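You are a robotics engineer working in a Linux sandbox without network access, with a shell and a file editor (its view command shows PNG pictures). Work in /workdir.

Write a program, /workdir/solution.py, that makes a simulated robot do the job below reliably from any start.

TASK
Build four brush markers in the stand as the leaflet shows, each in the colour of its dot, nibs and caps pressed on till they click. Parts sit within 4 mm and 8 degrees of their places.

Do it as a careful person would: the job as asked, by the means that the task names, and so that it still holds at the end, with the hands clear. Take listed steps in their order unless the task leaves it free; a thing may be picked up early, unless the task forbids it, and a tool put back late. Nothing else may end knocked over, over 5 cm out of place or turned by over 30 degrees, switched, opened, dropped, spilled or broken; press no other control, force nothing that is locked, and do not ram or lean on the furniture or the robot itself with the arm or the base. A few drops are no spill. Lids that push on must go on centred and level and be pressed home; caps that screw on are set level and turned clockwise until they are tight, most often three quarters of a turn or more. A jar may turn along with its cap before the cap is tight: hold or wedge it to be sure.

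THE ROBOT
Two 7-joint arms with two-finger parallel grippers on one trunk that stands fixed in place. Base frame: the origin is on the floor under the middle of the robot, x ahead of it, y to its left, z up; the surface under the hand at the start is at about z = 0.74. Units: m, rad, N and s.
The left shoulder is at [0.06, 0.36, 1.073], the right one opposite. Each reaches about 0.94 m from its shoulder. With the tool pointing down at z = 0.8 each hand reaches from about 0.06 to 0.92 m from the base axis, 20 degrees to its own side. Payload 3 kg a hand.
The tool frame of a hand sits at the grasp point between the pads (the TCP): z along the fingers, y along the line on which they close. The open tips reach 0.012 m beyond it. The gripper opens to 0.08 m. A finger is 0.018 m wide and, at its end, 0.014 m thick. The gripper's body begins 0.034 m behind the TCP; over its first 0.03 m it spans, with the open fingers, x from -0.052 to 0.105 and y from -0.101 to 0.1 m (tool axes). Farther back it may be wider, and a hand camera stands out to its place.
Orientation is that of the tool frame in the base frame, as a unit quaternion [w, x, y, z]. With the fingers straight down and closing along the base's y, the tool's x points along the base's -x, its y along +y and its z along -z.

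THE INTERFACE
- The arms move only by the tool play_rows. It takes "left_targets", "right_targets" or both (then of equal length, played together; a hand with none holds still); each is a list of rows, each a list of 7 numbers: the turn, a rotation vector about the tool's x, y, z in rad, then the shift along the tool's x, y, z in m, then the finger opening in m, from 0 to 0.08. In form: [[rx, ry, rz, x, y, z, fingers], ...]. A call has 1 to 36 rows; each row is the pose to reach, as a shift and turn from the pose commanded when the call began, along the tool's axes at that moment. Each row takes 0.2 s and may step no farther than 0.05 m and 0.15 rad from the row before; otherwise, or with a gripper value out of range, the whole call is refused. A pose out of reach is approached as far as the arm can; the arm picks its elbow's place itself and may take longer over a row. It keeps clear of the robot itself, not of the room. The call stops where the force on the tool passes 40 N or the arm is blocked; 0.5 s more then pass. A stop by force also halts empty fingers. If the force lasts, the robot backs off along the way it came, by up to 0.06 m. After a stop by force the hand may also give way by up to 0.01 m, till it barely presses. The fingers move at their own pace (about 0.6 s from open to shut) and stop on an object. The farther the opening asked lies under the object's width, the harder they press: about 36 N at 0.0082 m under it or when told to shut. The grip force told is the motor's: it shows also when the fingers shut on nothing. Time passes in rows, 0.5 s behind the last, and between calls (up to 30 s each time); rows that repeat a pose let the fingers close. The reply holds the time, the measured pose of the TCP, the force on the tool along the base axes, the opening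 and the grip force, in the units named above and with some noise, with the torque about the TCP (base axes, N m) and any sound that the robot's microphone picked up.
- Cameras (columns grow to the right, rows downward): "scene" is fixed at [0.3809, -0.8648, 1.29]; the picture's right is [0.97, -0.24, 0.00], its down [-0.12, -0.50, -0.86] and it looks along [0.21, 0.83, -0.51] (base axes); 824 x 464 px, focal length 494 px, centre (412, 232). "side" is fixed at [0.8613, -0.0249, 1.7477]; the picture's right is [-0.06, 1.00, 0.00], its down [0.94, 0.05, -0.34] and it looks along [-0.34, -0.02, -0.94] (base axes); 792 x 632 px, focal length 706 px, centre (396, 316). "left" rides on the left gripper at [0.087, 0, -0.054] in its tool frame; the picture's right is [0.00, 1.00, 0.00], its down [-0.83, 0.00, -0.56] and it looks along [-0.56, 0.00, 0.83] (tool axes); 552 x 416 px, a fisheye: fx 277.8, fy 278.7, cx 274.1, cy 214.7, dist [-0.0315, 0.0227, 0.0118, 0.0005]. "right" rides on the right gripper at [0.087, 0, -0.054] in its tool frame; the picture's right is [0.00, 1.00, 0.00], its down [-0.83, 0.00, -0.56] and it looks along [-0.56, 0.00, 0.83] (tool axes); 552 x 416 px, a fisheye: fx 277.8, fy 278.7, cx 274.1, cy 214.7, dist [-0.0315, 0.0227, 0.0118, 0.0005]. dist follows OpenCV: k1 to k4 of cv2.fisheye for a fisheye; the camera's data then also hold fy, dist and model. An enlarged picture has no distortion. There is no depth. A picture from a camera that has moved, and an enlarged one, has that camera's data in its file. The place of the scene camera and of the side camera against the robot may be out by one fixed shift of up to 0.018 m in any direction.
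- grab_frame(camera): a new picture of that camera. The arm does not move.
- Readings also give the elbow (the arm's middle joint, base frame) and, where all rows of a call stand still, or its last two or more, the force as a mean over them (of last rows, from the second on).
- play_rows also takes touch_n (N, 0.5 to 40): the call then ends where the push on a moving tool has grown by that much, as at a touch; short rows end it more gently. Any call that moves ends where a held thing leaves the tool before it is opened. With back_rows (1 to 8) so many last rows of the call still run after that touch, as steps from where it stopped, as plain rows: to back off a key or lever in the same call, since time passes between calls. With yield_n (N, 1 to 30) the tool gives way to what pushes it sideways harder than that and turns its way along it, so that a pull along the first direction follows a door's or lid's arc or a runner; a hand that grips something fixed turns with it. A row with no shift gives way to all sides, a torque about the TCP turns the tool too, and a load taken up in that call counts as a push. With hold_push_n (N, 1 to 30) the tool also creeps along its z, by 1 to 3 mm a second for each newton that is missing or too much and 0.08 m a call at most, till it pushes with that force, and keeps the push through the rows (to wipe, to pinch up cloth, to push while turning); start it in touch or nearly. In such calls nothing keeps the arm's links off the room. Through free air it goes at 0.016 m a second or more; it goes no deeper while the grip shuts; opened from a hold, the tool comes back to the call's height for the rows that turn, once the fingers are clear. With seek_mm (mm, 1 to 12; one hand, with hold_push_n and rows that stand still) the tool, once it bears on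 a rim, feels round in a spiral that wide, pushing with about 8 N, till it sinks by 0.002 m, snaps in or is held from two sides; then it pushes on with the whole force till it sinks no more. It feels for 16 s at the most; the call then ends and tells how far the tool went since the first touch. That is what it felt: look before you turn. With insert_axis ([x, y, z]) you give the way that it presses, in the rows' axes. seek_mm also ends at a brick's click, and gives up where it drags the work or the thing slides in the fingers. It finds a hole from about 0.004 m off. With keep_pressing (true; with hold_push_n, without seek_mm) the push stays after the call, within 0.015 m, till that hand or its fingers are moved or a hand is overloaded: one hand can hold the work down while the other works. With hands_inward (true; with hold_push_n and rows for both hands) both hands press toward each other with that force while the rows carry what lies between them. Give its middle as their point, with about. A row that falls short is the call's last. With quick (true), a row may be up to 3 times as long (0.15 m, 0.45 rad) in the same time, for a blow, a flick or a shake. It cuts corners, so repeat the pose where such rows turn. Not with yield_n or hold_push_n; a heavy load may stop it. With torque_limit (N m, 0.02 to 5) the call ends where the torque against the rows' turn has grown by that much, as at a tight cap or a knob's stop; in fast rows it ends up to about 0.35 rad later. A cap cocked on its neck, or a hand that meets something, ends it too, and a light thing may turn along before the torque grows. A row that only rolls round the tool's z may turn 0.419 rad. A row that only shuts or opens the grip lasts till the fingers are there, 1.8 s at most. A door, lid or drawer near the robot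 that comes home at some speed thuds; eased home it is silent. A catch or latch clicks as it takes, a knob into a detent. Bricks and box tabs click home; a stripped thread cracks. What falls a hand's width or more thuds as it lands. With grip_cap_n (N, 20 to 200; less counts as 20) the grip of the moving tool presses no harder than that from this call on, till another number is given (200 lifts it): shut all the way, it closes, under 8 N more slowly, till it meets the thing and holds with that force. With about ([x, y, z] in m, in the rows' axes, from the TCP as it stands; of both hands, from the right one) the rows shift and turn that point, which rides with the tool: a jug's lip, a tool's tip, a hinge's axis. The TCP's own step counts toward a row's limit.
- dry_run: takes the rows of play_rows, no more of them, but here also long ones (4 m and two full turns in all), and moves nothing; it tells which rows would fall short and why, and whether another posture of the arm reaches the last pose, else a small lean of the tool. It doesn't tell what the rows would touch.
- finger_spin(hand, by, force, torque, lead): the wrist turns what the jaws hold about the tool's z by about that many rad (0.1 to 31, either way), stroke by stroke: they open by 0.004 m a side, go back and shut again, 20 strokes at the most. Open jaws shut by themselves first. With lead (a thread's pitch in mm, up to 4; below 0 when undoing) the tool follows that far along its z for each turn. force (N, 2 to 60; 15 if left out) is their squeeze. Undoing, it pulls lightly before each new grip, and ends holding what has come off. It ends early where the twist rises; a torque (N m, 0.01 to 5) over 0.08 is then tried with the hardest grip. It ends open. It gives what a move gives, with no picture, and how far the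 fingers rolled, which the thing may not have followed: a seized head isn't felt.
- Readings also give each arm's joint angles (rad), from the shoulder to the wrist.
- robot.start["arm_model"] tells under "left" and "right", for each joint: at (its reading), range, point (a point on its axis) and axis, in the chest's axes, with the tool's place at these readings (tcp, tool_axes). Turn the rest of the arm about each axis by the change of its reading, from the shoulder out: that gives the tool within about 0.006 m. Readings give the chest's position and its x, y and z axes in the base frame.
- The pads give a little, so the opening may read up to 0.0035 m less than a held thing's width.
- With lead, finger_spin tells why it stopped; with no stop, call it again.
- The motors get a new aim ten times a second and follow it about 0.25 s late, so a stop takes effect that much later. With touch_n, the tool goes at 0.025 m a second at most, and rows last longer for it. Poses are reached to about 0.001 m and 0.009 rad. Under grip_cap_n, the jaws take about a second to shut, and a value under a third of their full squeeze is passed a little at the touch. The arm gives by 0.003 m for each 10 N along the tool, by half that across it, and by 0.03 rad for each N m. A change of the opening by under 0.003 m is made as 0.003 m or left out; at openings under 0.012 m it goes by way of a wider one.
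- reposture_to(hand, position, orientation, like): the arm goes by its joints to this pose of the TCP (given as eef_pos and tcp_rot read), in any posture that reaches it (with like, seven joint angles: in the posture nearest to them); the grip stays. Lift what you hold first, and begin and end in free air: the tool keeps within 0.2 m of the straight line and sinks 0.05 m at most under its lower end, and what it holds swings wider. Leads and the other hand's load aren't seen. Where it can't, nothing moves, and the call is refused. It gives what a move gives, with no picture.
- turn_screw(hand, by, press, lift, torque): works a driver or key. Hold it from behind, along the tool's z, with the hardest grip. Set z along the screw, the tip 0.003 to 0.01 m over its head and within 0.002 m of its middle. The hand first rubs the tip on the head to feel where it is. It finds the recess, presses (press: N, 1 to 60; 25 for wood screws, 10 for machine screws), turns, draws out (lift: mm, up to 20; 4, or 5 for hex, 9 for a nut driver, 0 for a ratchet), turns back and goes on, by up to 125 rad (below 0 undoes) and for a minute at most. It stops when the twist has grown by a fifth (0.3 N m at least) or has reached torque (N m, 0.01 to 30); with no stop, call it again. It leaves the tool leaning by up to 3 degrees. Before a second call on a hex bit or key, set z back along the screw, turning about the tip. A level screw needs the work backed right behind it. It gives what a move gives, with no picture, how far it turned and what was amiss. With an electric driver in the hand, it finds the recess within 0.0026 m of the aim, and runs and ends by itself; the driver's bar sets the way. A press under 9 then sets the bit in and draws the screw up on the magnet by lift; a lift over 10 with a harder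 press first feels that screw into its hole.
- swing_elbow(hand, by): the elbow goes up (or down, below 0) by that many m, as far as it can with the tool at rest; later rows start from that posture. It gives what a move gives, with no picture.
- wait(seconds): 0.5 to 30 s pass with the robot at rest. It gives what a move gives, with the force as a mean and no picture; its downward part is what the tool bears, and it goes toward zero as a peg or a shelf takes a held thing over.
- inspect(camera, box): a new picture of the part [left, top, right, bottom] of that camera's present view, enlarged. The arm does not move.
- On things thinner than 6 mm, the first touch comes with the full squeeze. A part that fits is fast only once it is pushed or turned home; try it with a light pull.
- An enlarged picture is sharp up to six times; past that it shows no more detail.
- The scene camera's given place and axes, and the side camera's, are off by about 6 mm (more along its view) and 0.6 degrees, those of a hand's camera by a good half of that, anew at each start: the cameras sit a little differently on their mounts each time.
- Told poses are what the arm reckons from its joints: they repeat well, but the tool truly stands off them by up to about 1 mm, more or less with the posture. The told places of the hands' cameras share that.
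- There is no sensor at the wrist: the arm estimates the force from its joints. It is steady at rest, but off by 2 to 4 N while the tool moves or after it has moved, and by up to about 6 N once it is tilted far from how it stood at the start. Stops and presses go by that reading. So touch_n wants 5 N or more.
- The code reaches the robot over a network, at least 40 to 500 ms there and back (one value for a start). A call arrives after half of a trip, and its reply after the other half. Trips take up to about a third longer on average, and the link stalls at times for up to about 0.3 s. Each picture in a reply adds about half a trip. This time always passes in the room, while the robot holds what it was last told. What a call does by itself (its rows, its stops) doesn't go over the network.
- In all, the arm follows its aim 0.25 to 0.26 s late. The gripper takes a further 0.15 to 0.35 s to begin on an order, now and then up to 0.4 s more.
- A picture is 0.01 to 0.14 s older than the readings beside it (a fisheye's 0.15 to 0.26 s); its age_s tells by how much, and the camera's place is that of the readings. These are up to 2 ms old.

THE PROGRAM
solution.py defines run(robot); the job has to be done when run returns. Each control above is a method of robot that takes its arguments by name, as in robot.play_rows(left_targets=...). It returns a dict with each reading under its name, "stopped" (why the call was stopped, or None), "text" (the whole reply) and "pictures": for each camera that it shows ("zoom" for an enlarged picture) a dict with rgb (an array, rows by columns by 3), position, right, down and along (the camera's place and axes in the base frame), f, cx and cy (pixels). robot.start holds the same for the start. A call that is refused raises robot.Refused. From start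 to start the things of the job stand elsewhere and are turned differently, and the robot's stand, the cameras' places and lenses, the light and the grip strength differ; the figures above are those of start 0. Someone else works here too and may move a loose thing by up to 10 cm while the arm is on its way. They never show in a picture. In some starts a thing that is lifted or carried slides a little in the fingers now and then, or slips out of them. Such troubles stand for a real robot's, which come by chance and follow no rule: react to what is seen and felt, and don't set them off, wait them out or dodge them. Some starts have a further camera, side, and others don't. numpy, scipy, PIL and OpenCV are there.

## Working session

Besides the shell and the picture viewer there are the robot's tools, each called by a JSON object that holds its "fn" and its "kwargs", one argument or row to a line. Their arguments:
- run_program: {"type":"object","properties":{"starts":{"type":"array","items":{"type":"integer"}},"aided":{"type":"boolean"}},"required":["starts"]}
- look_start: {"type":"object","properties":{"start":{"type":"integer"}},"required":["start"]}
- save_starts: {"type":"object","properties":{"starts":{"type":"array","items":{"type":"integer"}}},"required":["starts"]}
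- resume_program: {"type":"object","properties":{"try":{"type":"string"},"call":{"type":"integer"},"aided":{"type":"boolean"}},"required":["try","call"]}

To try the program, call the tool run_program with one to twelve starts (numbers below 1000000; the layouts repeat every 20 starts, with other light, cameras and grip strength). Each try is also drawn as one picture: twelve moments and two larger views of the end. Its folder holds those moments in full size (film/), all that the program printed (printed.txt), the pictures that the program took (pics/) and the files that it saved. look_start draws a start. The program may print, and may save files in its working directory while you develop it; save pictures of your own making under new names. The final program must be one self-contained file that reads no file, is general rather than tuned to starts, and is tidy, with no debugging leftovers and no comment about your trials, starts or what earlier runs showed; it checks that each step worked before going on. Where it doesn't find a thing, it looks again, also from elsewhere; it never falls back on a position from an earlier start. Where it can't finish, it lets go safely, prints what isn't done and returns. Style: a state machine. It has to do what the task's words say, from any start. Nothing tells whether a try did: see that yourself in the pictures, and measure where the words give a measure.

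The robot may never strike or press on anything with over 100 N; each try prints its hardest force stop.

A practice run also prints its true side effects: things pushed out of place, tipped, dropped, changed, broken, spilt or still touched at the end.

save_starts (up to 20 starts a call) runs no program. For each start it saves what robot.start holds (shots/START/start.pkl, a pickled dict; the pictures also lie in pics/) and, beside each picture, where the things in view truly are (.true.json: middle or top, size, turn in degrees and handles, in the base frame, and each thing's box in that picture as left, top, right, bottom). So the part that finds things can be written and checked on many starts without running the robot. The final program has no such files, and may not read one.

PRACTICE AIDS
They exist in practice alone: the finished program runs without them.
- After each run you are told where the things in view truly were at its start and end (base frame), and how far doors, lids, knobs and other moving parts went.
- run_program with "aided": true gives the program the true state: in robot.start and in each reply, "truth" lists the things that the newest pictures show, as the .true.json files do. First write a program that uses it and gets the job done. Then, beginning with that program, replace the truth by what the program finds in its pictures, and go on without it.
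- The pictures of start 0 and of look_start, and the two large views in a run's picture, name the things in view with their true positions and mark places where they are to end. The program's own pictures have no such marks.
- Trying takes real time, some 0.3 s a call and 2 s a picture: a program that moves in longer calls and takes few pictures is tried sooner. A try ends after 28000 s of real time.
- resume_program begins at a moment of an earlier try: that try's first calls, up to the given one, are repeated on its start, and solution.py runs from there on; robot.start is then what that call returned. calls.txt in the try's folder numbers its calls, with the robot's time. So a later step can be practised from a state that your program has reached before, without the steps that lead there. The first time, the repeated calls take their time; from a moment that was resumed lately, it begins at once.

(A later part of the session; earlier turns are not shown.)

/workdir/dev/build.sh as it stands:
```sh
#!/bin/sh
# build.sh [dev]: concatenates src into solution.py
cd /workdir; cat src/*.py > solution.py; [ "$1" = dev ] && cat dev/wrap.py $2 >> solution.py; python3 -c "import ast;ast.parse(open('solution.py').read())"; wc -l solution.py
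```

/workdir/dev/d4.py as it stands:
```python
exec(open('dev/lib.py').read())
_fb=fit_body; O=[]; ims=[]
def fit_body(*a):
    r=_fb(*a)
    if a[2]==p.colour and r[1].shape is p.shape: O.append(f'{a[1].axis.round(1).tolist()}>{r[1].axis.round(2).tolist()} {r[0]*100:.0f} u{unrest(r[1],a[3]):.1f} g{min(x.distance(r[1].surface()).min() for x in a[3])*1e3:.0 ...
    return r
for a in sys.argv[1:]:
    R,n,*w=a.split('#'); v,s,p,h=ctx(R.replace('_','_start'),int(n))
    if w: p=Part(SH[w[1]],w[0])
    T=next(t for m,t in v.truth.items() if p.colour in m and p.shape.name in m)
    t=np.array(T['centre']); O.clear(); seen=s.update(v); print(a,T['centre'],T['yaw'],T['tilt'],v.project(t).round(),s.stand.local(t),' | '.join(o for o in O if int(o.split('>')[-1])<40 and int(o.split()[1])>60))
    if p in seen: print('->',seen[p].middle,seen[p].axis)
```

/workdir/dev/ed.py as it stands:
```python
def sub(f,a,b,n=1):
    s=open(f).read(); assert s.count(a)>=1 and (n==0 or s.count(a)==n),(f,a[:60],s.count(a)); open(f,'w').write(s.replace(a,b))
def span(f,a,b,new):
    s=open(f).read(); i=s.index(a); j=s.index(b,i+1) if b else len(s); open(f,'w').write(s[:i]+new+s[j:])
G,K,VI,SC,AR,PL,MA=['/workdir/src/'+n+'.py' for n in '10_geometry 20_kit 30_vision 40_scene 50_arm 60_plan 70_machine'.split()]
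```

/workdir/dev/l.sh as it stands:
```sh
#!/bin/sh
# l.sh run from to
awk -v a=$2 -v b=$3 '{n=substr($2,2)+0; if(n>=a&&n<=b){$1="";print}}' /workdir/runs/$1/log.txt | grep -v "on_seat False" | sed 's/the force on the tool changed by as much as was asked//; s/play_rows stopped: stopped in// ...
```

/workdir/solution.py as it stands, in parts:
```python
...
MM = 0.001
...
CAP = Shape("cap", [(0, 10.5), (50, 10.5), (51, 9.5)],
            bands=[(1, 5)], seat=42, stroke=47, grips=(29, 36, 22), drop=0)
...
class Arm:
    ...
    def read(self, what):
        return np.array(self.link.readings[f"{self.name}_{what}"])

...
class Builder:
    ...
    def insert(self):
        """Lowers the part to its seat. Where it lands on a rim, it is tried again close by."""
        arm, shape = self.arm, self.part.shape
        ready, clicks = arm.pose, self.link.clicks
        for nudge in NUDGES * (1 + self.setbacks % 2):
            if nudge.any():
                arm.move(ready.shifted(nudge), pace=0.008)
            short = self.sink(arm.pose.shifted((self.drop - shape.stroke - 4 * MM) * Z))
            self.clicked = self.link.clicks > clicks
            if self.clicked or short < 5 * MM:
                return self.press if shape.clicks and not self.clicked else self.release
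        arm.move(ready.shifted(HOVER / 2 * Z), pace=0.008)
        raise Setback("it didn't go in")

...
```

{"fn": "run_program", "kwargs": {
  "starts": [63,65,66,68,72,76],
  "aided": true
}}

```text
start 63: the program ran to its end; ended at 1124 s after 649 calls; force stops 0; side effects: none; picture: runs/019_start63/film.png
truly, at the start (base frame, m): pink marker barrel middle [0.506, 0.268, 0.77], turned 90.0 degrees; pink ink cartridge middle [0.65, 0.199, 0.8], turned 90.0 degrees; yellow marker barrel middle [0.506, 0.158, 0.77], turned 90.0 degrees; yellow ink cartridge middle [0.65, 0.331, 0.8], turned 90.0 degrees; teal marker barrel middle [0.506, 0.323, 0.77], turned 90.0 degrees; teal ink cartridge middle [0.65, 0.155, 0.8], turned 90.0 degrees; purple marker barrel middle [0.506, 0.213, 0.77], turned 90.0 degrees; purple ink cartridge middle [0.65, 0.287, 0.8], turned 90.0 degrees; pink brush nib middle [0.472, -0.336, 0.761], turned -114.0 degrees; pink marker cap middle [0.479, -0.274, 0.762], turned -63.0 degrees; yellow brush nib middle [0.47, -0.386, 0.761], turned -21.0 degrees; yellow marker cap middle [0.68, -0.114, 0.762], turned -5.0 degrees; teal brush nib middle [0.412, -0.166, 0.761], turned 85.0 degrees; teal marker cap middle [0.482, -0.069, 0.762], turned 20.0 degrees; purple brush nib middle [0.481, -0.112, 0.761], turned -67.0 degrees; purple marker cap middle [0.494, -0.024, 0.762], turned 33.0 degrees
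truly, at the end (base frame, m): pink marker barrel middle [0.598, 0.057, 0.803], turned 105.0 degrees; pink ink cartridge middle [0.598, 0.057, 0.816], turned 89.0 degrees; yellow marker barrel middle [0.598, -0.001, 0.803], turned 133.0 degrees; yellow ink cartridge middle [0.598, -0.001, 0.816], turned 94.0 degrees; teal marker barrel middle [0.599, -0.059, 0.803], turned 75.0 degrees; teal ink cartridge middle [0.599, -0.059, 0.816], turned 106.0 degrees; purple marker barrel middle [0.598, -0.117, 0.803], turned 102.0 degrees; purple ink cartridge middle [0.597, -0.116, 0.816], turned 102.0 degrees; pink brush nib middle [0.598, 0.057, 0.862], turned -166.0 degrees; pink marker cap middle [0.598, 0.057, 0.864], turned 165.0 degrees; yellow brush nib middle [0.598, -0.001, 0.862], turned -162.0 degrees; yellow marker cap middle [0.598, -0.001, 0.864], turned 108.0 degrees; teal brush nib middle [0.599, -0.059, 0.862], turned -165.0 degrees; teal marker cap middle [0.599, -0.059, 0.864], turned -165.0 degrees; purple brush nib middle [0.598, -0.117, 0.862], turned 131.0 degrees; purple marker cap middle [0.598, -0.117, 0.864], turned 165.0 degrees
The pink marker is built.
The yellow marker is built.
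The teal marker is built.
The purple marker is built.

start 65: the program ran to its end; ended at 1068 s after 637 calls; force stops 0; side effects: none; picture: runs/019_start65/film.png
truly, at the start (base frame, m): pink marker barrel middle [0.556, 0.418, 0.77], turned 90.0 degrees; pink ink cartridge middle [0.7, 0.349, 0.8], turned 90.0 degrees; yellow marker barrel middle [0.556, 0.308, 0.77], turned 90.0 degrees; yellow ink cartridge middle [0.7, 0.481, 0.8], turned 90.0 degrees; teal marker barrel middle [0.556, 0.473, 0.77], turned 90.0 degrees; teal ink cartridge middle [0.7, 0.305, 0.8], turned 90.0 degrees; purple marker barrel middle [0.556, 0.363, 0.77], turned 90.0 degrees; purple ink cartridge middle [0.7, 0.437, 0.8], turned 90.0 degrees; pink brush nib middle [0.725, -0.05, 0.76], turned -68.0 degrees; pink marker cap middle [0.704, 0.021, 0.763], turned -70.0 degrees; yellow brush nib middle [0.72, -0.175, 0.76], turned -52.0 degrees; yellow marker cap middle [0.57, 0.043, 0.763], turned 41.0 degrees; teal brush nib middle [0.512, -0.225, 0.761], turned 54.0 degrees; teal marker cap middle [0.565, 0.15, 0.763], turned -77.0 degrees; purple brush nib middle [0.619, -0.12, 0.761], turned 56.0 degrees; purple marker cap middle [0.455, -0.075, 0.763], turned 140.0 degrees
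truly, at the end (base frame, m): pink marker barrel middle [0.648, 0.207, 0.803], turned 103.0 degrees; pink ink cartridge middle [0.648, 0.208, 0.816], turned 95.0 degrees; yellow marker barrel middle [0.648, 0.149, 0.803], turned 105.0 degrees; yellow ink cartridge middle [0.648, 0.149, 0.816], turned 93.0 degrees; teal marker barrel middle [0.648, 0.091, 0.803], turned 103.0 degrees; teal ink cartridge middle [0.648, 0.091, 0.816], turned 105.0 degrees; purple marker barrel middle [0.648, 0.033, 0.803], turned 105.0 degrees; purple ink cartridge middle [0.648, 0.033, 0.816], turned 92.0 degrees; pink brush nib middle [0.648, 0.207, 0.862], turned 166.0 degrees; pink marker cap middle [0.648, 0.207, 0.864], turned 173.0 degrees; yellow brush nib middle [0.648, 0.149, 0.862], turned -133.0 degrees; yellow marker cap middle [0.648, 0.149, 0.864], turned -134.0 degrees; teal brush nib middle [0.648, 0.091, 0.862], turned 146.0 degrees; teal marker cap middle [0.648, 0.091, 0.864], turned 76.0 degrees; purple brush nib middle [0.648, 0.033, 0.862], turned 79.0 degrees; purple marker cap middle [0.648, 0.033, 0.864], turned 144.0 degrees
The pink marker is built.
The yellow marker is built.
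The teal marker is built.
The purple marker is built.

start 66: the program ran to its end; ended at 1570 s after 747 calls; force stops 0; side effects: none; picture: runs/019_start66/film.png
truly, at the start (base frame, m): pink marker barrel middle [0.506, 0.419, 0.77], turned 90.0 degrees; pink ink cartridge middle [0.65, 0.349, 0.8], turned 90.0 degrees; yellow marker barrel middle [0.506, 0.309, 0.77], turned 90.0 degrees; yellow ink cartridge middle [0.65, 0.481, 0.8], turned 90.0 degrees; teal marker barrel middle [0.506, 0.474, 0.77], turned 90.0 degrees; teal ink cartridge middle [0.65, 0.305, 0.8], turned 90.0 degrees; purple marker barrel middle [0.506, 0.364, 0.77], turned 90.0 degrees; purple ink cartridge middle [0.65, 0.437, 0.8], turned 90.0 degrees; pink brush nib middle [0.511, 0.178, 0.76], turned 145.0 degrees; pink marker cap middle [0.723, -0.149, 0.762], turned 88.0 degrees; yellow brush nib middle [0.458, 0.055, 0.76], turned -115.0 degrees; yellow marker cap middle [0.523, 0.084, 0.763], turned 38.0 degrees; teal brush nib middle [0.735, -0.186, 0.752], turned 56.0 degrees; teal marker cap middle [0.478, -0.188, 0.763], turned 32.0 degrees; purple brush nib middle [0.498, -0.126, 0.761], turned 83.0 degrees; purple marker cap middle [0.484, -0.039, 0.763], turned -150.0 degrees
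truly, at the end (base frame, m): pink marker barrel middle [0.598, 0.208, 0.803], turned 105.0 degrees; pink ink cartridge middle [0.598, 0.207, 0.816], turned 93.0 degrees; yellow marker barrel middle [0.597, 0.149, 0.803], turned 104.0 degrees; yellow ink cartridge middle [0.597, 0.15, 0.816], turned 90.0 degrees; teal marker barrel middle [0.596, 0.092, 0.803], turned -105.0 degrees; teal ink cartridge middle [0.597, 0.091, 0.816], turned 105.0 degrees; purple marker barrel middle [0.595, 0.033, 0.803], turned 104.0 degrees; purple ink cartridge middle [0.595, 0.033, 0.816], turned -1.0 degrees; pink brush nib middle [0.598, 0.208, 0.862], turned -117.0 degrees; pink marker cap middle [0.598, 0.208, 0.864], turned -165.0 degrees; yellow brush nib middle [0.597, 0.149, 0.862], turned -165.0 degrees; yellow marker cap middle [0.597, 0.149, 0.864], turned -87.0 degrees; teal brush nib middle [0.596, 0.092, 0.862], turned 165.0 degrees; teal marker cap middle [0.596, 0.092, 0.864], turned -162.0 degrees; purple brush nib middle [0.595, 0.033, 0.862], turned 178.0 degrees; purple marker cap middle [0.595, 0.033, 0.864], turned -163.0 degrees
The pink marker is built.
The yellow marker is built.
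The teal marker is built.
The purple marker is built.

start 68: the program ran to its end; ended at 1079 s after 622 calls; force stops 0; side effects: none; picture: runs/019_start68/film.png
truly, at the start (base frame, m): pink marker barrel middle [0.556, 0.318, 0.77], turned 90.0 degrees; pink ink cartridge middle [0.7, 0.249, 0.8], turned 90.0 degrees; yellow marker barrel middle [0.556, 0.208, 0.77], turned 90.0 degrees; yellow ink cartridge middle [0.7, 0.381, 0.8], turned 90.0 degrees; teal marker barrel middle [0.556, 0.373, 0.77], turned 90.0 degrees; teal ink cartridge middle [0.7, 0.205, 0.8], turned 90.0 degrees; purple marker barrel middle [0.556, 0.263, 0.77], turned 90.0 degrees; purple ink cartridge middle [0.7, 0.337, 0.8], turned 90.0 degrees; pink brush nib middle [0.572, 0.086, 0.761], turned -45.0 degrees; pink marker cap middle [0.486, -0.226, 0.762], turned 33.0 degrees; yellow brush nib middle [0.744, -0.148, 0.761], turned 25.0 degrees; yellow marker cap middle [0.508, -0.118, 0.762], turned 34.0 degrees; teal brush nib middle [0.736, -0.192, 0.761], turned -61.0 degrees; teal marker cap middle [0.631, -0.135, 0.762], turned 36.0 degrees; purple brush nib middle [0.579, -0.125, 0.761], turned -65.0 degrees; purple marker cap middle [0.481, -0.338, 0.762], turned 22.0 degrees
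truly, at the end (base frame, m): pink marker barrel middle [0.648, 0.107, 0.803], turned 104.0 degrees; pink ink cartridge middle [0.649, 0.107, 0.816], turned 93.0 degrees; yellow marker barrel middle [0.647, 0.049, 0.803], turned 102.0 degrees; yellow ink cartridge middle [0.647, 0.049, 0.816], turned 92.0 degrees; teal marker barrel middle [0.647, -0.009, 0.803], turned 105.0 degrees; teal ink cartridge middle [0.647, -0.009, 0.816], turned 105.0 degrees; purple marker barrel middle [0.648, -0.067, 0.803], turned 10.0 degrees; purple ink cartridge middle [0.648, -0.067, 0.816], turned 100.0 degrees; pink brush nib middle [0.648, 0.107, 0.862], turned -135.0 degrees; pink marker cap middle [0.648, 0.107, 0.864], turned 166.0 degrees; yellow brush nib middle [0.647, 0.049, 0.862], turned -165.0 degrees; yellow marker cap middle [0.647, 0.049, 0.864], turned -44.0 degrees; teal brush nib middle [0.647, -0.009, 0.862], turned -164.0 degrees; teal marker cap middle [0.647, -0.009, 0.864], turned 165.0 degrees; purple brush nib middle [0.648, -0.067, 0.862], turned 166.0 degrees; purple marker cap middle [0.648, -0.067, 0.864], turned 168.0 degrees
The pink marker is built.
The yellow marker is built.
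The teal marker is built.
The purple marker is built.

start 72: the program ran to its end; ended at 1338 s after 708 calls; force stops 0; side effects: none; picture: runs/019_start72/film.png
truly, at the start (base frame, m): pink marker barrel middle [0.506, 0.368, 0.77], turned 90.0 degrees; pink ink cartridge middle [0.65, 0.299, 0.8], turned 90.0 degrees; yellow marker barrel middle [0.506, 0.258, 0.77], turned 90.0 degrees; yellow ink cartridge middle [0.65, 0.431, 0.8], turned 90.0 degrees; teal marker barrel middle [0.506, 0.423, 0.77], turned 90.0 degrees; teal ink cartridge middle [0.65, 0.255, 0.8], turned 90.0 degrees; purple marker barrel middle [0.506, 0.313, 0.77], turned 90.0 degrees; purple ink cartridge middle [0.65, 0.387, 0.8], turned 90.0 degrees; pink brush nib middle [0.666, -0.067, 0.76], turned 4.0 degrees; pink marker cap middle [0.719, -0.071, 0.762], turned 87.0 degrees; yellow brush nib middle [0.561, -0.237, 0.76], turned -119.0 degrees; yellow marker cap middle [0.709, -0.28, 0.762], turned 71.0 degrees; teal brush nib middle [0.498, -0.406, 0.749], turned -114.0 degrees; teal marker cap middle [0.683, -0.223, 0.763], turned -168.0 degrees; purple brush nib middle [0.525, -0.066, 0.761], turned 95.0 degrees; purple marker cap middle [0.712, -0.032, 0.762], turned -144.0 degrees
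truly, at the end (base frame, m): pink marker barrel middle [0.598, 0.158, 0.803], turned 103.0 degrees; pink ink cartridge middle [0.598, 0.157, 0.816], turned 92.0 degrees; yellow marker barrel middle [0.599, 0.1, 0.803], turned 106.0 degrees; yellow ink cartridge middle [0.599, 0.1, 0.816], turned 78.0 degrees; teal marker barrel middle [0.598, 0.042, 0.803], turned 108.0 degrees; teal ink cartridge middle [0.599, 0.042, 0.816], turned 105.0 degrees; purple marker barrel middle [0.599, -0.017, 0.803], turned 105.0 degrees; purple ink cartridge middle [0.599, -0.017, 0.816], turned 91.0 degrees; pink brush nib middle [0.598, 0.158, 0.862], turned 166.0 degrees; pink marker cap middle [0.598, 0.158, 0.864], turned -62.0 degrees; yellow brush nib middle [0.599, 0.1, 0.862], turned 164.0 degrees; yellow marker cap middle [0.599, 0.1, 0.864], turned -165.0 degrees; teal brush nib middle [0.598, 0.042, 0.862], turned -12.0 degrees; teal marker cap middle [1.036, -0.354, 0.751], turned -24.0 degrees; purple brush nib middle [0.599, -0.017, 0.862], turned 75.0 degrees; purple marker cap middle [0.599, -0.017, 0.864], turned -164.0 degrees
The pink marker is built.
The yellow marker is built.
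Not done: the teal marker lacks its cap.
The purple marker is built.
Trouble: the teal cap: it wasn't found.

start 76: the program ran to its end; ended at 1181 s after 672 calls; force stops 0; side effects: none; picture: runs/019_start76/film.png
truly, at the start (base frame, m): pink marker barrel middle [0.606, 0.268, 0.77], turned 90.0 degrees; pink ink cartridge middle [0.75, 0.199, 0.8], turned 90.0 degrees; yellow marker barrel middle [0.606, 0.158, 0.77], turned 90.0 degrees; yellow ink cartridge middle [0.75, 0.331, 0.8], turned 90.0 degrees; teal marker barrel middle [0.606, 0.323, 0.77], turned 90.0 degrees; teal ink cartridge middle [0.75, 0.155, 0.8], turned 90.0 degrees; purple marker barrel middle [0.606, 0.213, 0.77], turned 90.0 degrees; purple ink cartridge middle [0.75, 0.287, 0.8], turned 90.0 degrees; pink brush nib middle [0.802, -0.104, 0.761], turned -76.0 degrees; pink marker cap middle [0.579, -0.213, 0.762], turned 82.0 degrees; yellow brush nib middle [0.577, -0.284, 0.761], turned -104.0 degrees; yellow marker cap middle [0.799, -0.245, 0.762], turned 123.0 degrees; teal brush nib middle [0.769, 0.047, 0.761], turned 22.0 degrees; teal marker cap middle [0.518, -0.099, 0.762], turned 117.0 degrees; purple brush nib middle [0.788, -0.156, 0.761], turned -97.0 degrees; purple marker cap middle [0.812, -0.059, 0.762], turned 30.0 degrees
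truly, at the end (base frame, m): pink marker barrel middle [0.698, 0.058, 0.803], turned 105.0 degrees; pink ink cartridge middle [0.698, 0.058, 0.816], turned 91.0 degrees; yellow marker barrel middle [0.698, -0.001, 0.803], turned 103.0 degrees; yellow ink cartridge middle [0.698, -0.001, 0.816], turned -77.0 degrees; teal marker barrel middle [0.698, -0.059, 0.803], turned 106.0 degrees; teal ink cartridge middle [0.698, -0.059, 0.816], turned -89.0 degrees; purple marker barrel middle [0.698, -0.116, 0.803], turned 141.0 degrees; purple ink cartridge middle [0.698, -0.117, 0.816], turned -5.0 degrees; pink brush nib middle [0.698, 0.058, 0.862], turned 164.0 degrees; pink marker cap middle [0.698, 0.058, 0.864], turned 167.0 degrees; yellow brush nib middle [0.698, -0.001, 0.862], turned 163.0 degrees; yellow marker cap middle [0.698, -0.001, 0.864], turned 135.0 degrees; teal brush nib middle [0.698, -0.059, 0.862], turned 165.0 degrees; teal marker cap middle [0.698, -0.059, 0.864], turned -164.0 degrees; purple brush nib middle [0.698, -0.116, 0.862], turned 165.0 degrees; purple marker cap middle [0.698, -0.116, 0.864], turned -157.0 degrees
The pink marker is built.
The yellow marker is built.
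The teal marker is built.
The purple marker is built.
```

```bash
cd /workdir; python3 dev/s.py 019 | cut -c1-900; grep -n INJECT runs/019_start72/log.txt
```

```text
== 019_start63 1124.1 #649 END real 1349 cpu 126 snaps 8 7-17N ref 15 
   #15  stop ; #30  stop ; #55 pu.nib SHOVE; #69 pu.nib LAY_DOWN; #106 te.bar stop ; #106 te.bar REC:the left arm was stopped (stopped in row 4 (l; #140 ye.bar REC:injected drop; #150 ye.bar LAY_DOWN; #175 ye.bar stop ; #278 pi.car REC:injected drop; #314 pu.nib thud; #315 pu.nib REC:injected drop; #323 pu.nib SQUARE; #368 te.nib REC:it wasn't where it had been seen; #368 te.nib SEARCH; #479 pu.cap LAY_DOWN; #524 te.cap LAY_DOWN; #569 ye.cap thud; #570 ye.cap REC:injected drop; #580 ye.cap LAY_DOWN; #609 ye.cap stop 
== 019_start65 1067.9 #637 END real 1326 cpu 93 snaps 8 13-22N ref 12 
   #29  stop ; #44  stop ; #74 ye.cap SQUARE; #91 ye.cap LAY_DOWN; #155 ye.bar thud; #156 ye.bar REC:injected drop; #166 ye.bar LAY_DOWN; #285 pi.car REC:injected drop; #320 pu.nib REC:injected drop; #415 pi.nib LAY_DOWN; #486 te.cap LAY_DOWN; #489 te.cap REC:injected drop; #499 te.cap LAY_DOWN; #558 ye.cap stop ; #562 ye.cap stop ; #566 ye.cap stop ; #570 ye.cap stop ; #574 ye.cap stop ; #577 ye.cap REC:it didn't go in; #603 pi.cap LAY_DOWN
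== 019_start66 1570.0 #747 END real 1733 cpu 134 snaps 8 10-20N ref 14 #551seat0.59 #553seat0.58
   #15  stop ; #30  stop ; #61 pi.nib SQUARE; #77 pi.nib LAY_DOWN; #88 ye.cap SQUARE; #106 ye.cap LAY_DOWN; #148 te.bar thud; #149 te.bar REC:injected drop; #157 te.bar SQUARE; #180 te.bar LAY_DOWN; #198 te.bar LAY_DOWN; #200 te.bar stop ; #285 pu.car thud; #286 pu.car REC:injected drop; #402 te.nib LAY_DOWN; #477 pi.nib thud; #478 pi.nib REC:injected drop; #481 pi.nib REC:it wasn't where it had been seen; #481 pi.nib SEARCH; #487 pi.nib REC:it wasn't where it had been seen; #487 pi.nib SEARCH; #493 pi.nib REC:it wasn't where it had been seen; #493 pi.nib SEARCH; #499 pi.nib REC:it wasn't where it had been seen; #499 pi.nib SEARCH; #505 pi.nib REC:it wasn't where it had been seen; #505 pi.nib SEARCH; #511 pi.nib REC:it wasn't where it had been seen; #511 pi.nib SEARCH; #517 pi.nib REC:it wasn't where it had been seen
== 019_start68 1078.9 #622 END real 1299 cpu 90 snaps 8 17-20N ref 12 #579seat0.53
   #15  stop ; #30  stop ; #66 pu.bar thud; #67 pu.bar REC:injected drop; #75 pu.bar SQUARE; #92 pu.bar LAY_DOWN; #257 pi.car REC:injected drop; #317 te.nib HINDRANCE; #328 ye.nib LAY_DOWN; #353 te.nib stop ; #404 pi.nib LAY_DOWN; #407 pi.nib REC:injected drop; #417 pi.nib LAY_DOWN; #493 te.cap LAY_DOWN; #539 ye.cap thud; #540 ye.cap REC:injected drop; #543 ye.cap REC:it wasn't where it had been seen; #543 ye.cap SEARCH; #555 ye.cap LAY_DOWN
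== 019_start72 1337.7 #708 END real 1466 cpu 116 snaps 7 14-22N ref 8 #591seat0.57 #593seat0.58
   #17  stop ; #32  stop ; #64 pu.cap LAY_DOWN; #82 pu.bar thud; #83 pu.bar REC:injected drop; #93 pu.bar LAY_DOWN; #130 te.bar stop ; #130 te.bar REC:the left arm was stopped (stopped in row 5 (l; #275 pi.car REC:injected drop; #299 pu.nib LAY_DOWN; #302 pu.nib REC:injected drop; #310 pu.nib REC:it was gone when the hand got there; #312 pu.nib REC:it wasn't where it had been seen; #312 pu.nib SEARCH; #324 pu.nib LAY_DOWN; #418 pi.nib LAY_DOWN; #471 pu.cap stop ; #495 te.cap thud; #496 te.cap REC:injected drop; #500 te.cap REC:it wasn't where it had been seen; #500 te.cap SEARCH; #577 te.cap GIV:it wasn't found; #616 pi.cap LAY_DOWN; #647 te.cap SEARCH; #707 te.cap GIV:it wasn't found
== 019_start76 1181.3 #672 END real 1418 cpu 122 snaps 8 10-18N ref 16 
   #15  stop ; #30  stop ; #55 te.nib HINDRANCE; #66 te.car LAY_DOWN; #81 te.nib LAY_DOWN; #96 pi.nib LAY_DOWN; #110 pu.cap LAY_DOWN; #130 pu.bar REC:injected drop; #228 pu.car thud; #229 pu.car REC:injected drop; #232 pu.car REC:it wasn't where it had been seen; #232 pu.car SEARCH; #236 pu.car HINDRANCE; #245 ye.car LAY_DOWN; #265 pu.car LAY_DOWN; #371 pu.nib LAY_DOWN; #423 te.nib thud; #424 te.nib REC:injected drop; #435 te.nib LAY_DOWN; #535 pu.cap thud; #536 pu.cap REC:injected drop; #562 pu.cap stop ; #611 ye.cap LAY_DOWN
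87: 182.6 #81  INJECT 0.26 [535.8, 236.9, 917.2]
318: 523.0 #273 INJECT 0.12 [645.2, 288.4, 879.0]
353: 571.2 #300 INJECT 0.63 [490.2, 69.6, 838.4]
567: 916.4 #494 INJECT 0.53 [650.3, -91.5, 945.7]
```

```bash
cd /workdir && sh dev/l.sh 019_start63 104 108 | cut -c1-260; sh dev/l.sh 019_start65 548 592 | cut -c1-220; sh dev/l.sh 019_start66 478 495 | cut -c1-260
```

```text
 #104 sink short 0.0 F [3.1, 2.2, 4.4]| #104 GRASP| #106  row 4 (left hand): the held thing left the tool; the commanded pose is now the heard: None F [2.2, 0.1, 0.6]| #106 RECOVER teal barrel the left arm was stopped (stopped in row 4 (left hand): the held th
 #549 refused reposture_to| #552 ALIGN| #554 held 0.88 tilt 50.2 st 28.4 bite 7.7 y -1.0 vs truth [1.3, -0.9, 1.6] 0deg| #554 seat 0.73 [0.1, -0.7, -0.4] held-seat [1.7, 0.1, 41.4]| #556 held 0.87 tilt 50.1 st 28.4 bite 
 #478 RECOVER pink nib injected drop| #479 LOCATE| #479 route l up 0.00 down 0.00 dq 4.8| #481 l saw| #481 confirm False [] vs truth [-0.3, 7.8, 2.5] 20deg| #481 RECOVER pink nib it wasn't where it had been seen| #481 LOCATE| #481 SEARCH| #481 route l up 0.00 
```

```bash
cd /workdir && sh dev/l.sh 019_start65 552 592 | cut -c1-2600; echo; sh dev/l.sh 019_start66 478 495 | cut -c1-1500; cat dev/d2.py; python3 dev/d4.py 019_66#481 019_66#487 | cut -c1-900; python3 dev/d2.py 019_66#481 019_66#484 019_66#487 019_66#493
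```

```text
 #552 ALIGN| #554 held 0.88 tilt 50.2 st 28.4 bite 7.7 y -1.0 vs truth [1.3, -0.9, 1.6] 0deg| #554 seat 0.73 [0.1, -0.7, -0.4] held-seat [1.7, 0.1, 41.4]| #556 held 0.87 tilt 50.1 st 28.4 bite 7.6 y -1.1 vs truth [1.7, -1.4, 2.1] 0deg| #556 seat 0.78 [0.9, -0.9, -0.4] held-seat [-0.6, -0.3, 3.9]| #557 INSERT| #558  row 17 (left hand): ; the heard: None F [-1.5, -1.4, 1.0]| #560 sink short 5.1 F [-1.4, -1.5, -0.1]| #562  row 16 (left hand): ; the heard: None F [-3.3, -1.6, 0.9]| #564 sink short 5.0 F [-3.8, -0.3, -2.3]| #566  row 18 (left hand): ; the heard: None F [-2.4, -1.1, 1.9]| #568 sink short 5.1 F [-2.5, -2.1, 2.3]| #570  row 15 (left hand): ; the heard: None F [-0.9, -1.0, 2.2]| #572 sink short 5.4 F [-0.7, -1.1, 1.7]| #574  row 17 (left hand): ; the heard: None F [-1.7, -0.4, 1.9]| #576 sink short 5.3 F [-0.8, -1.1, 1.3]| #577 RECOVER yellow cap it didn't go in| #578 CARRY| #578 route l up 0.00 down 0.00 dq 0.1| #579 ALIGN| #581 held 0.89 tilt 49.9 st 30.1 bite 7.5 y -1.0 vs truth [1.4, -1.2, 1.2] -1deg| #581 seat 0.68 [0.6, -1.1, -0.4] held-seat [-0.3, 1.1, 39.0]| #583 held 0.9 tilt 49.8 st 30.2 bite 7.6 y -1.1 vs truth [1.4, -1.6, 1.5] 0deg| #583 seat 0.76 [0.7, -1.2, -0.5] held-seat [0.4, -0.2, 3.4]| #584 INSERT| #585 sink short 0.0 F [-1.5, -1.6, 5.3]| #585 PRESS| #587 play_rows stopped: None heard: snap F [-3.5, -0.1, 12.9]| #588 RELEASE| #590 CHECK| #591 on_seat True 0.93 [-0.0, -1.0, 0.2]| #591 NEXT_PART pink cap| #591 LOCATE| #591 route l up 0.03 down 0.03 dq 3.4|

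 #478 RECOVER pink nib injected drop| #479 LOCATE| #479 route l up 0.00 down 0.00 dq 4.8| #481 l saw| #481 confirm False [] vs truth [-0.3, 7.8, 2.5] 20deg| #481 RECOVER pink nib it wasn't where it had been seen| #481 LOCATE| #481 SEARCH| #481 route l up 0.00 down 0.00 dq 1.6| #483 l saw| #483 route l up 0.00 down 0.00 dq 0.9| #485 l saw pi.nib75 vs truth [17.5, -3.9, -13.9] 90deg| #485 LOCATE| #485 route l up 0.00 down 0.00 dq 1.0| #487 l saw| #487 confirm False [] vs truth [17.5, -3.9, -13.9] 90deg| #487 RECOVER pink nib it wasn't where it had been seen| #487 LOCATE| #487 SEARCH| #487 route l up 0.00 down 0.00 dq 0.4| #489 l saw| #489 route l up 0.00 down 0.00 dq 1.0| #491 l saw pi.nib82 vs truth [16.1, -2.8, -13.9] 90deg| #491 LOCATE| #491 route l up 0.00 down 0.00 dq 0.7| #493 l saw| #493 confirm False [] vs truth [16.1, -2.8, -13.9] 90deg| #493 RECOVER pink nib it wasn't where it had been seen| #493 LOCATE| #493 SEARCH| #493 route l up 0.00 down 0.00 dq 0.3| #495 l saw| #495 route l up 0.00 down 0.00 dq 1.0|
exec(open('dev/lib.py').read())
ims=[]; _bf=best_fit
def best_fit(*a):
    r=_bf(*a)
    if r[0]>.4: print(f'{a[2][:2]}.{r[1].shape.name[:3]}{r[0]*100:.0f}',end=' ')
    return r
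for a in sys.argv[1:]:
    R,n=a.split('#'); R=R.replace('_','_start'); v,s,p,h=ctx(R,int(n)); print('\n',a,end=' '); seen=s.update(v); im=draw(v,seen.values())
    for k,b in seen.items(): cv2.putText(im,k.colour[:2]+'.'+k.shape.name[:3],tuple(v.project(b.middle).astype(int).tolist()),0,.6,(255,0,0),2)
    ims.append(im)
tile(ims,4,h=400)
019_66#481 [0.577, 0.2, 0.819] -118.0 0 [259. 259.] [-0.0207  0.0804  0.0225] 
019_66#487 [0.577, 0.2, 0.819] -118.0 0 [252. 238.] [-0.0207  0.0804  0.0225] 

 019_66#481 Traceback (most recent call last):
  File "/workdir/dev/d2.py", line 8, in <module>
    R,n=a.split('#'); R=R.replace('_','_start'); v,s,p,h=ctx(R,int(n)); print('\n',a,end=' '); seen=s.update(v); im=draw(v,seen.values())
                                                         ~~~^^^^^^^^^^
  File "<string>", line 44, in ctx
AssertionError: reposture_to
```

```bash
cd /workdir && python3 - <<'E'
exec(open('dev/ed.py').read())
sub(MA,'''        ready, clicks = arm.pose, self.link.clicks
        for nudge''','''        ready, clicks = arm.pose, self.link.clicks
        past_rims = (8 if shape is CAP else 5) * MM
        for nudge''')
sub(MA,"if self.clicked or short < 5 * MM:","if self.clicked or short < past_rims:")
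E
sh dev/build.sh; tail -5 solution.py; grep -n "truth\|open(\|pickle" solution.py; rm -rf out/src_020; cp -r src out/src_020
```

```text
2004 solution.py
            print(f"Trouble: {complaint}.")


def run(robot):
    Builder(robot).run()
803:    def in_the_open(self, part, eye):
1569:            if subject and not self.scene.in_the_open(subject, eye):
```

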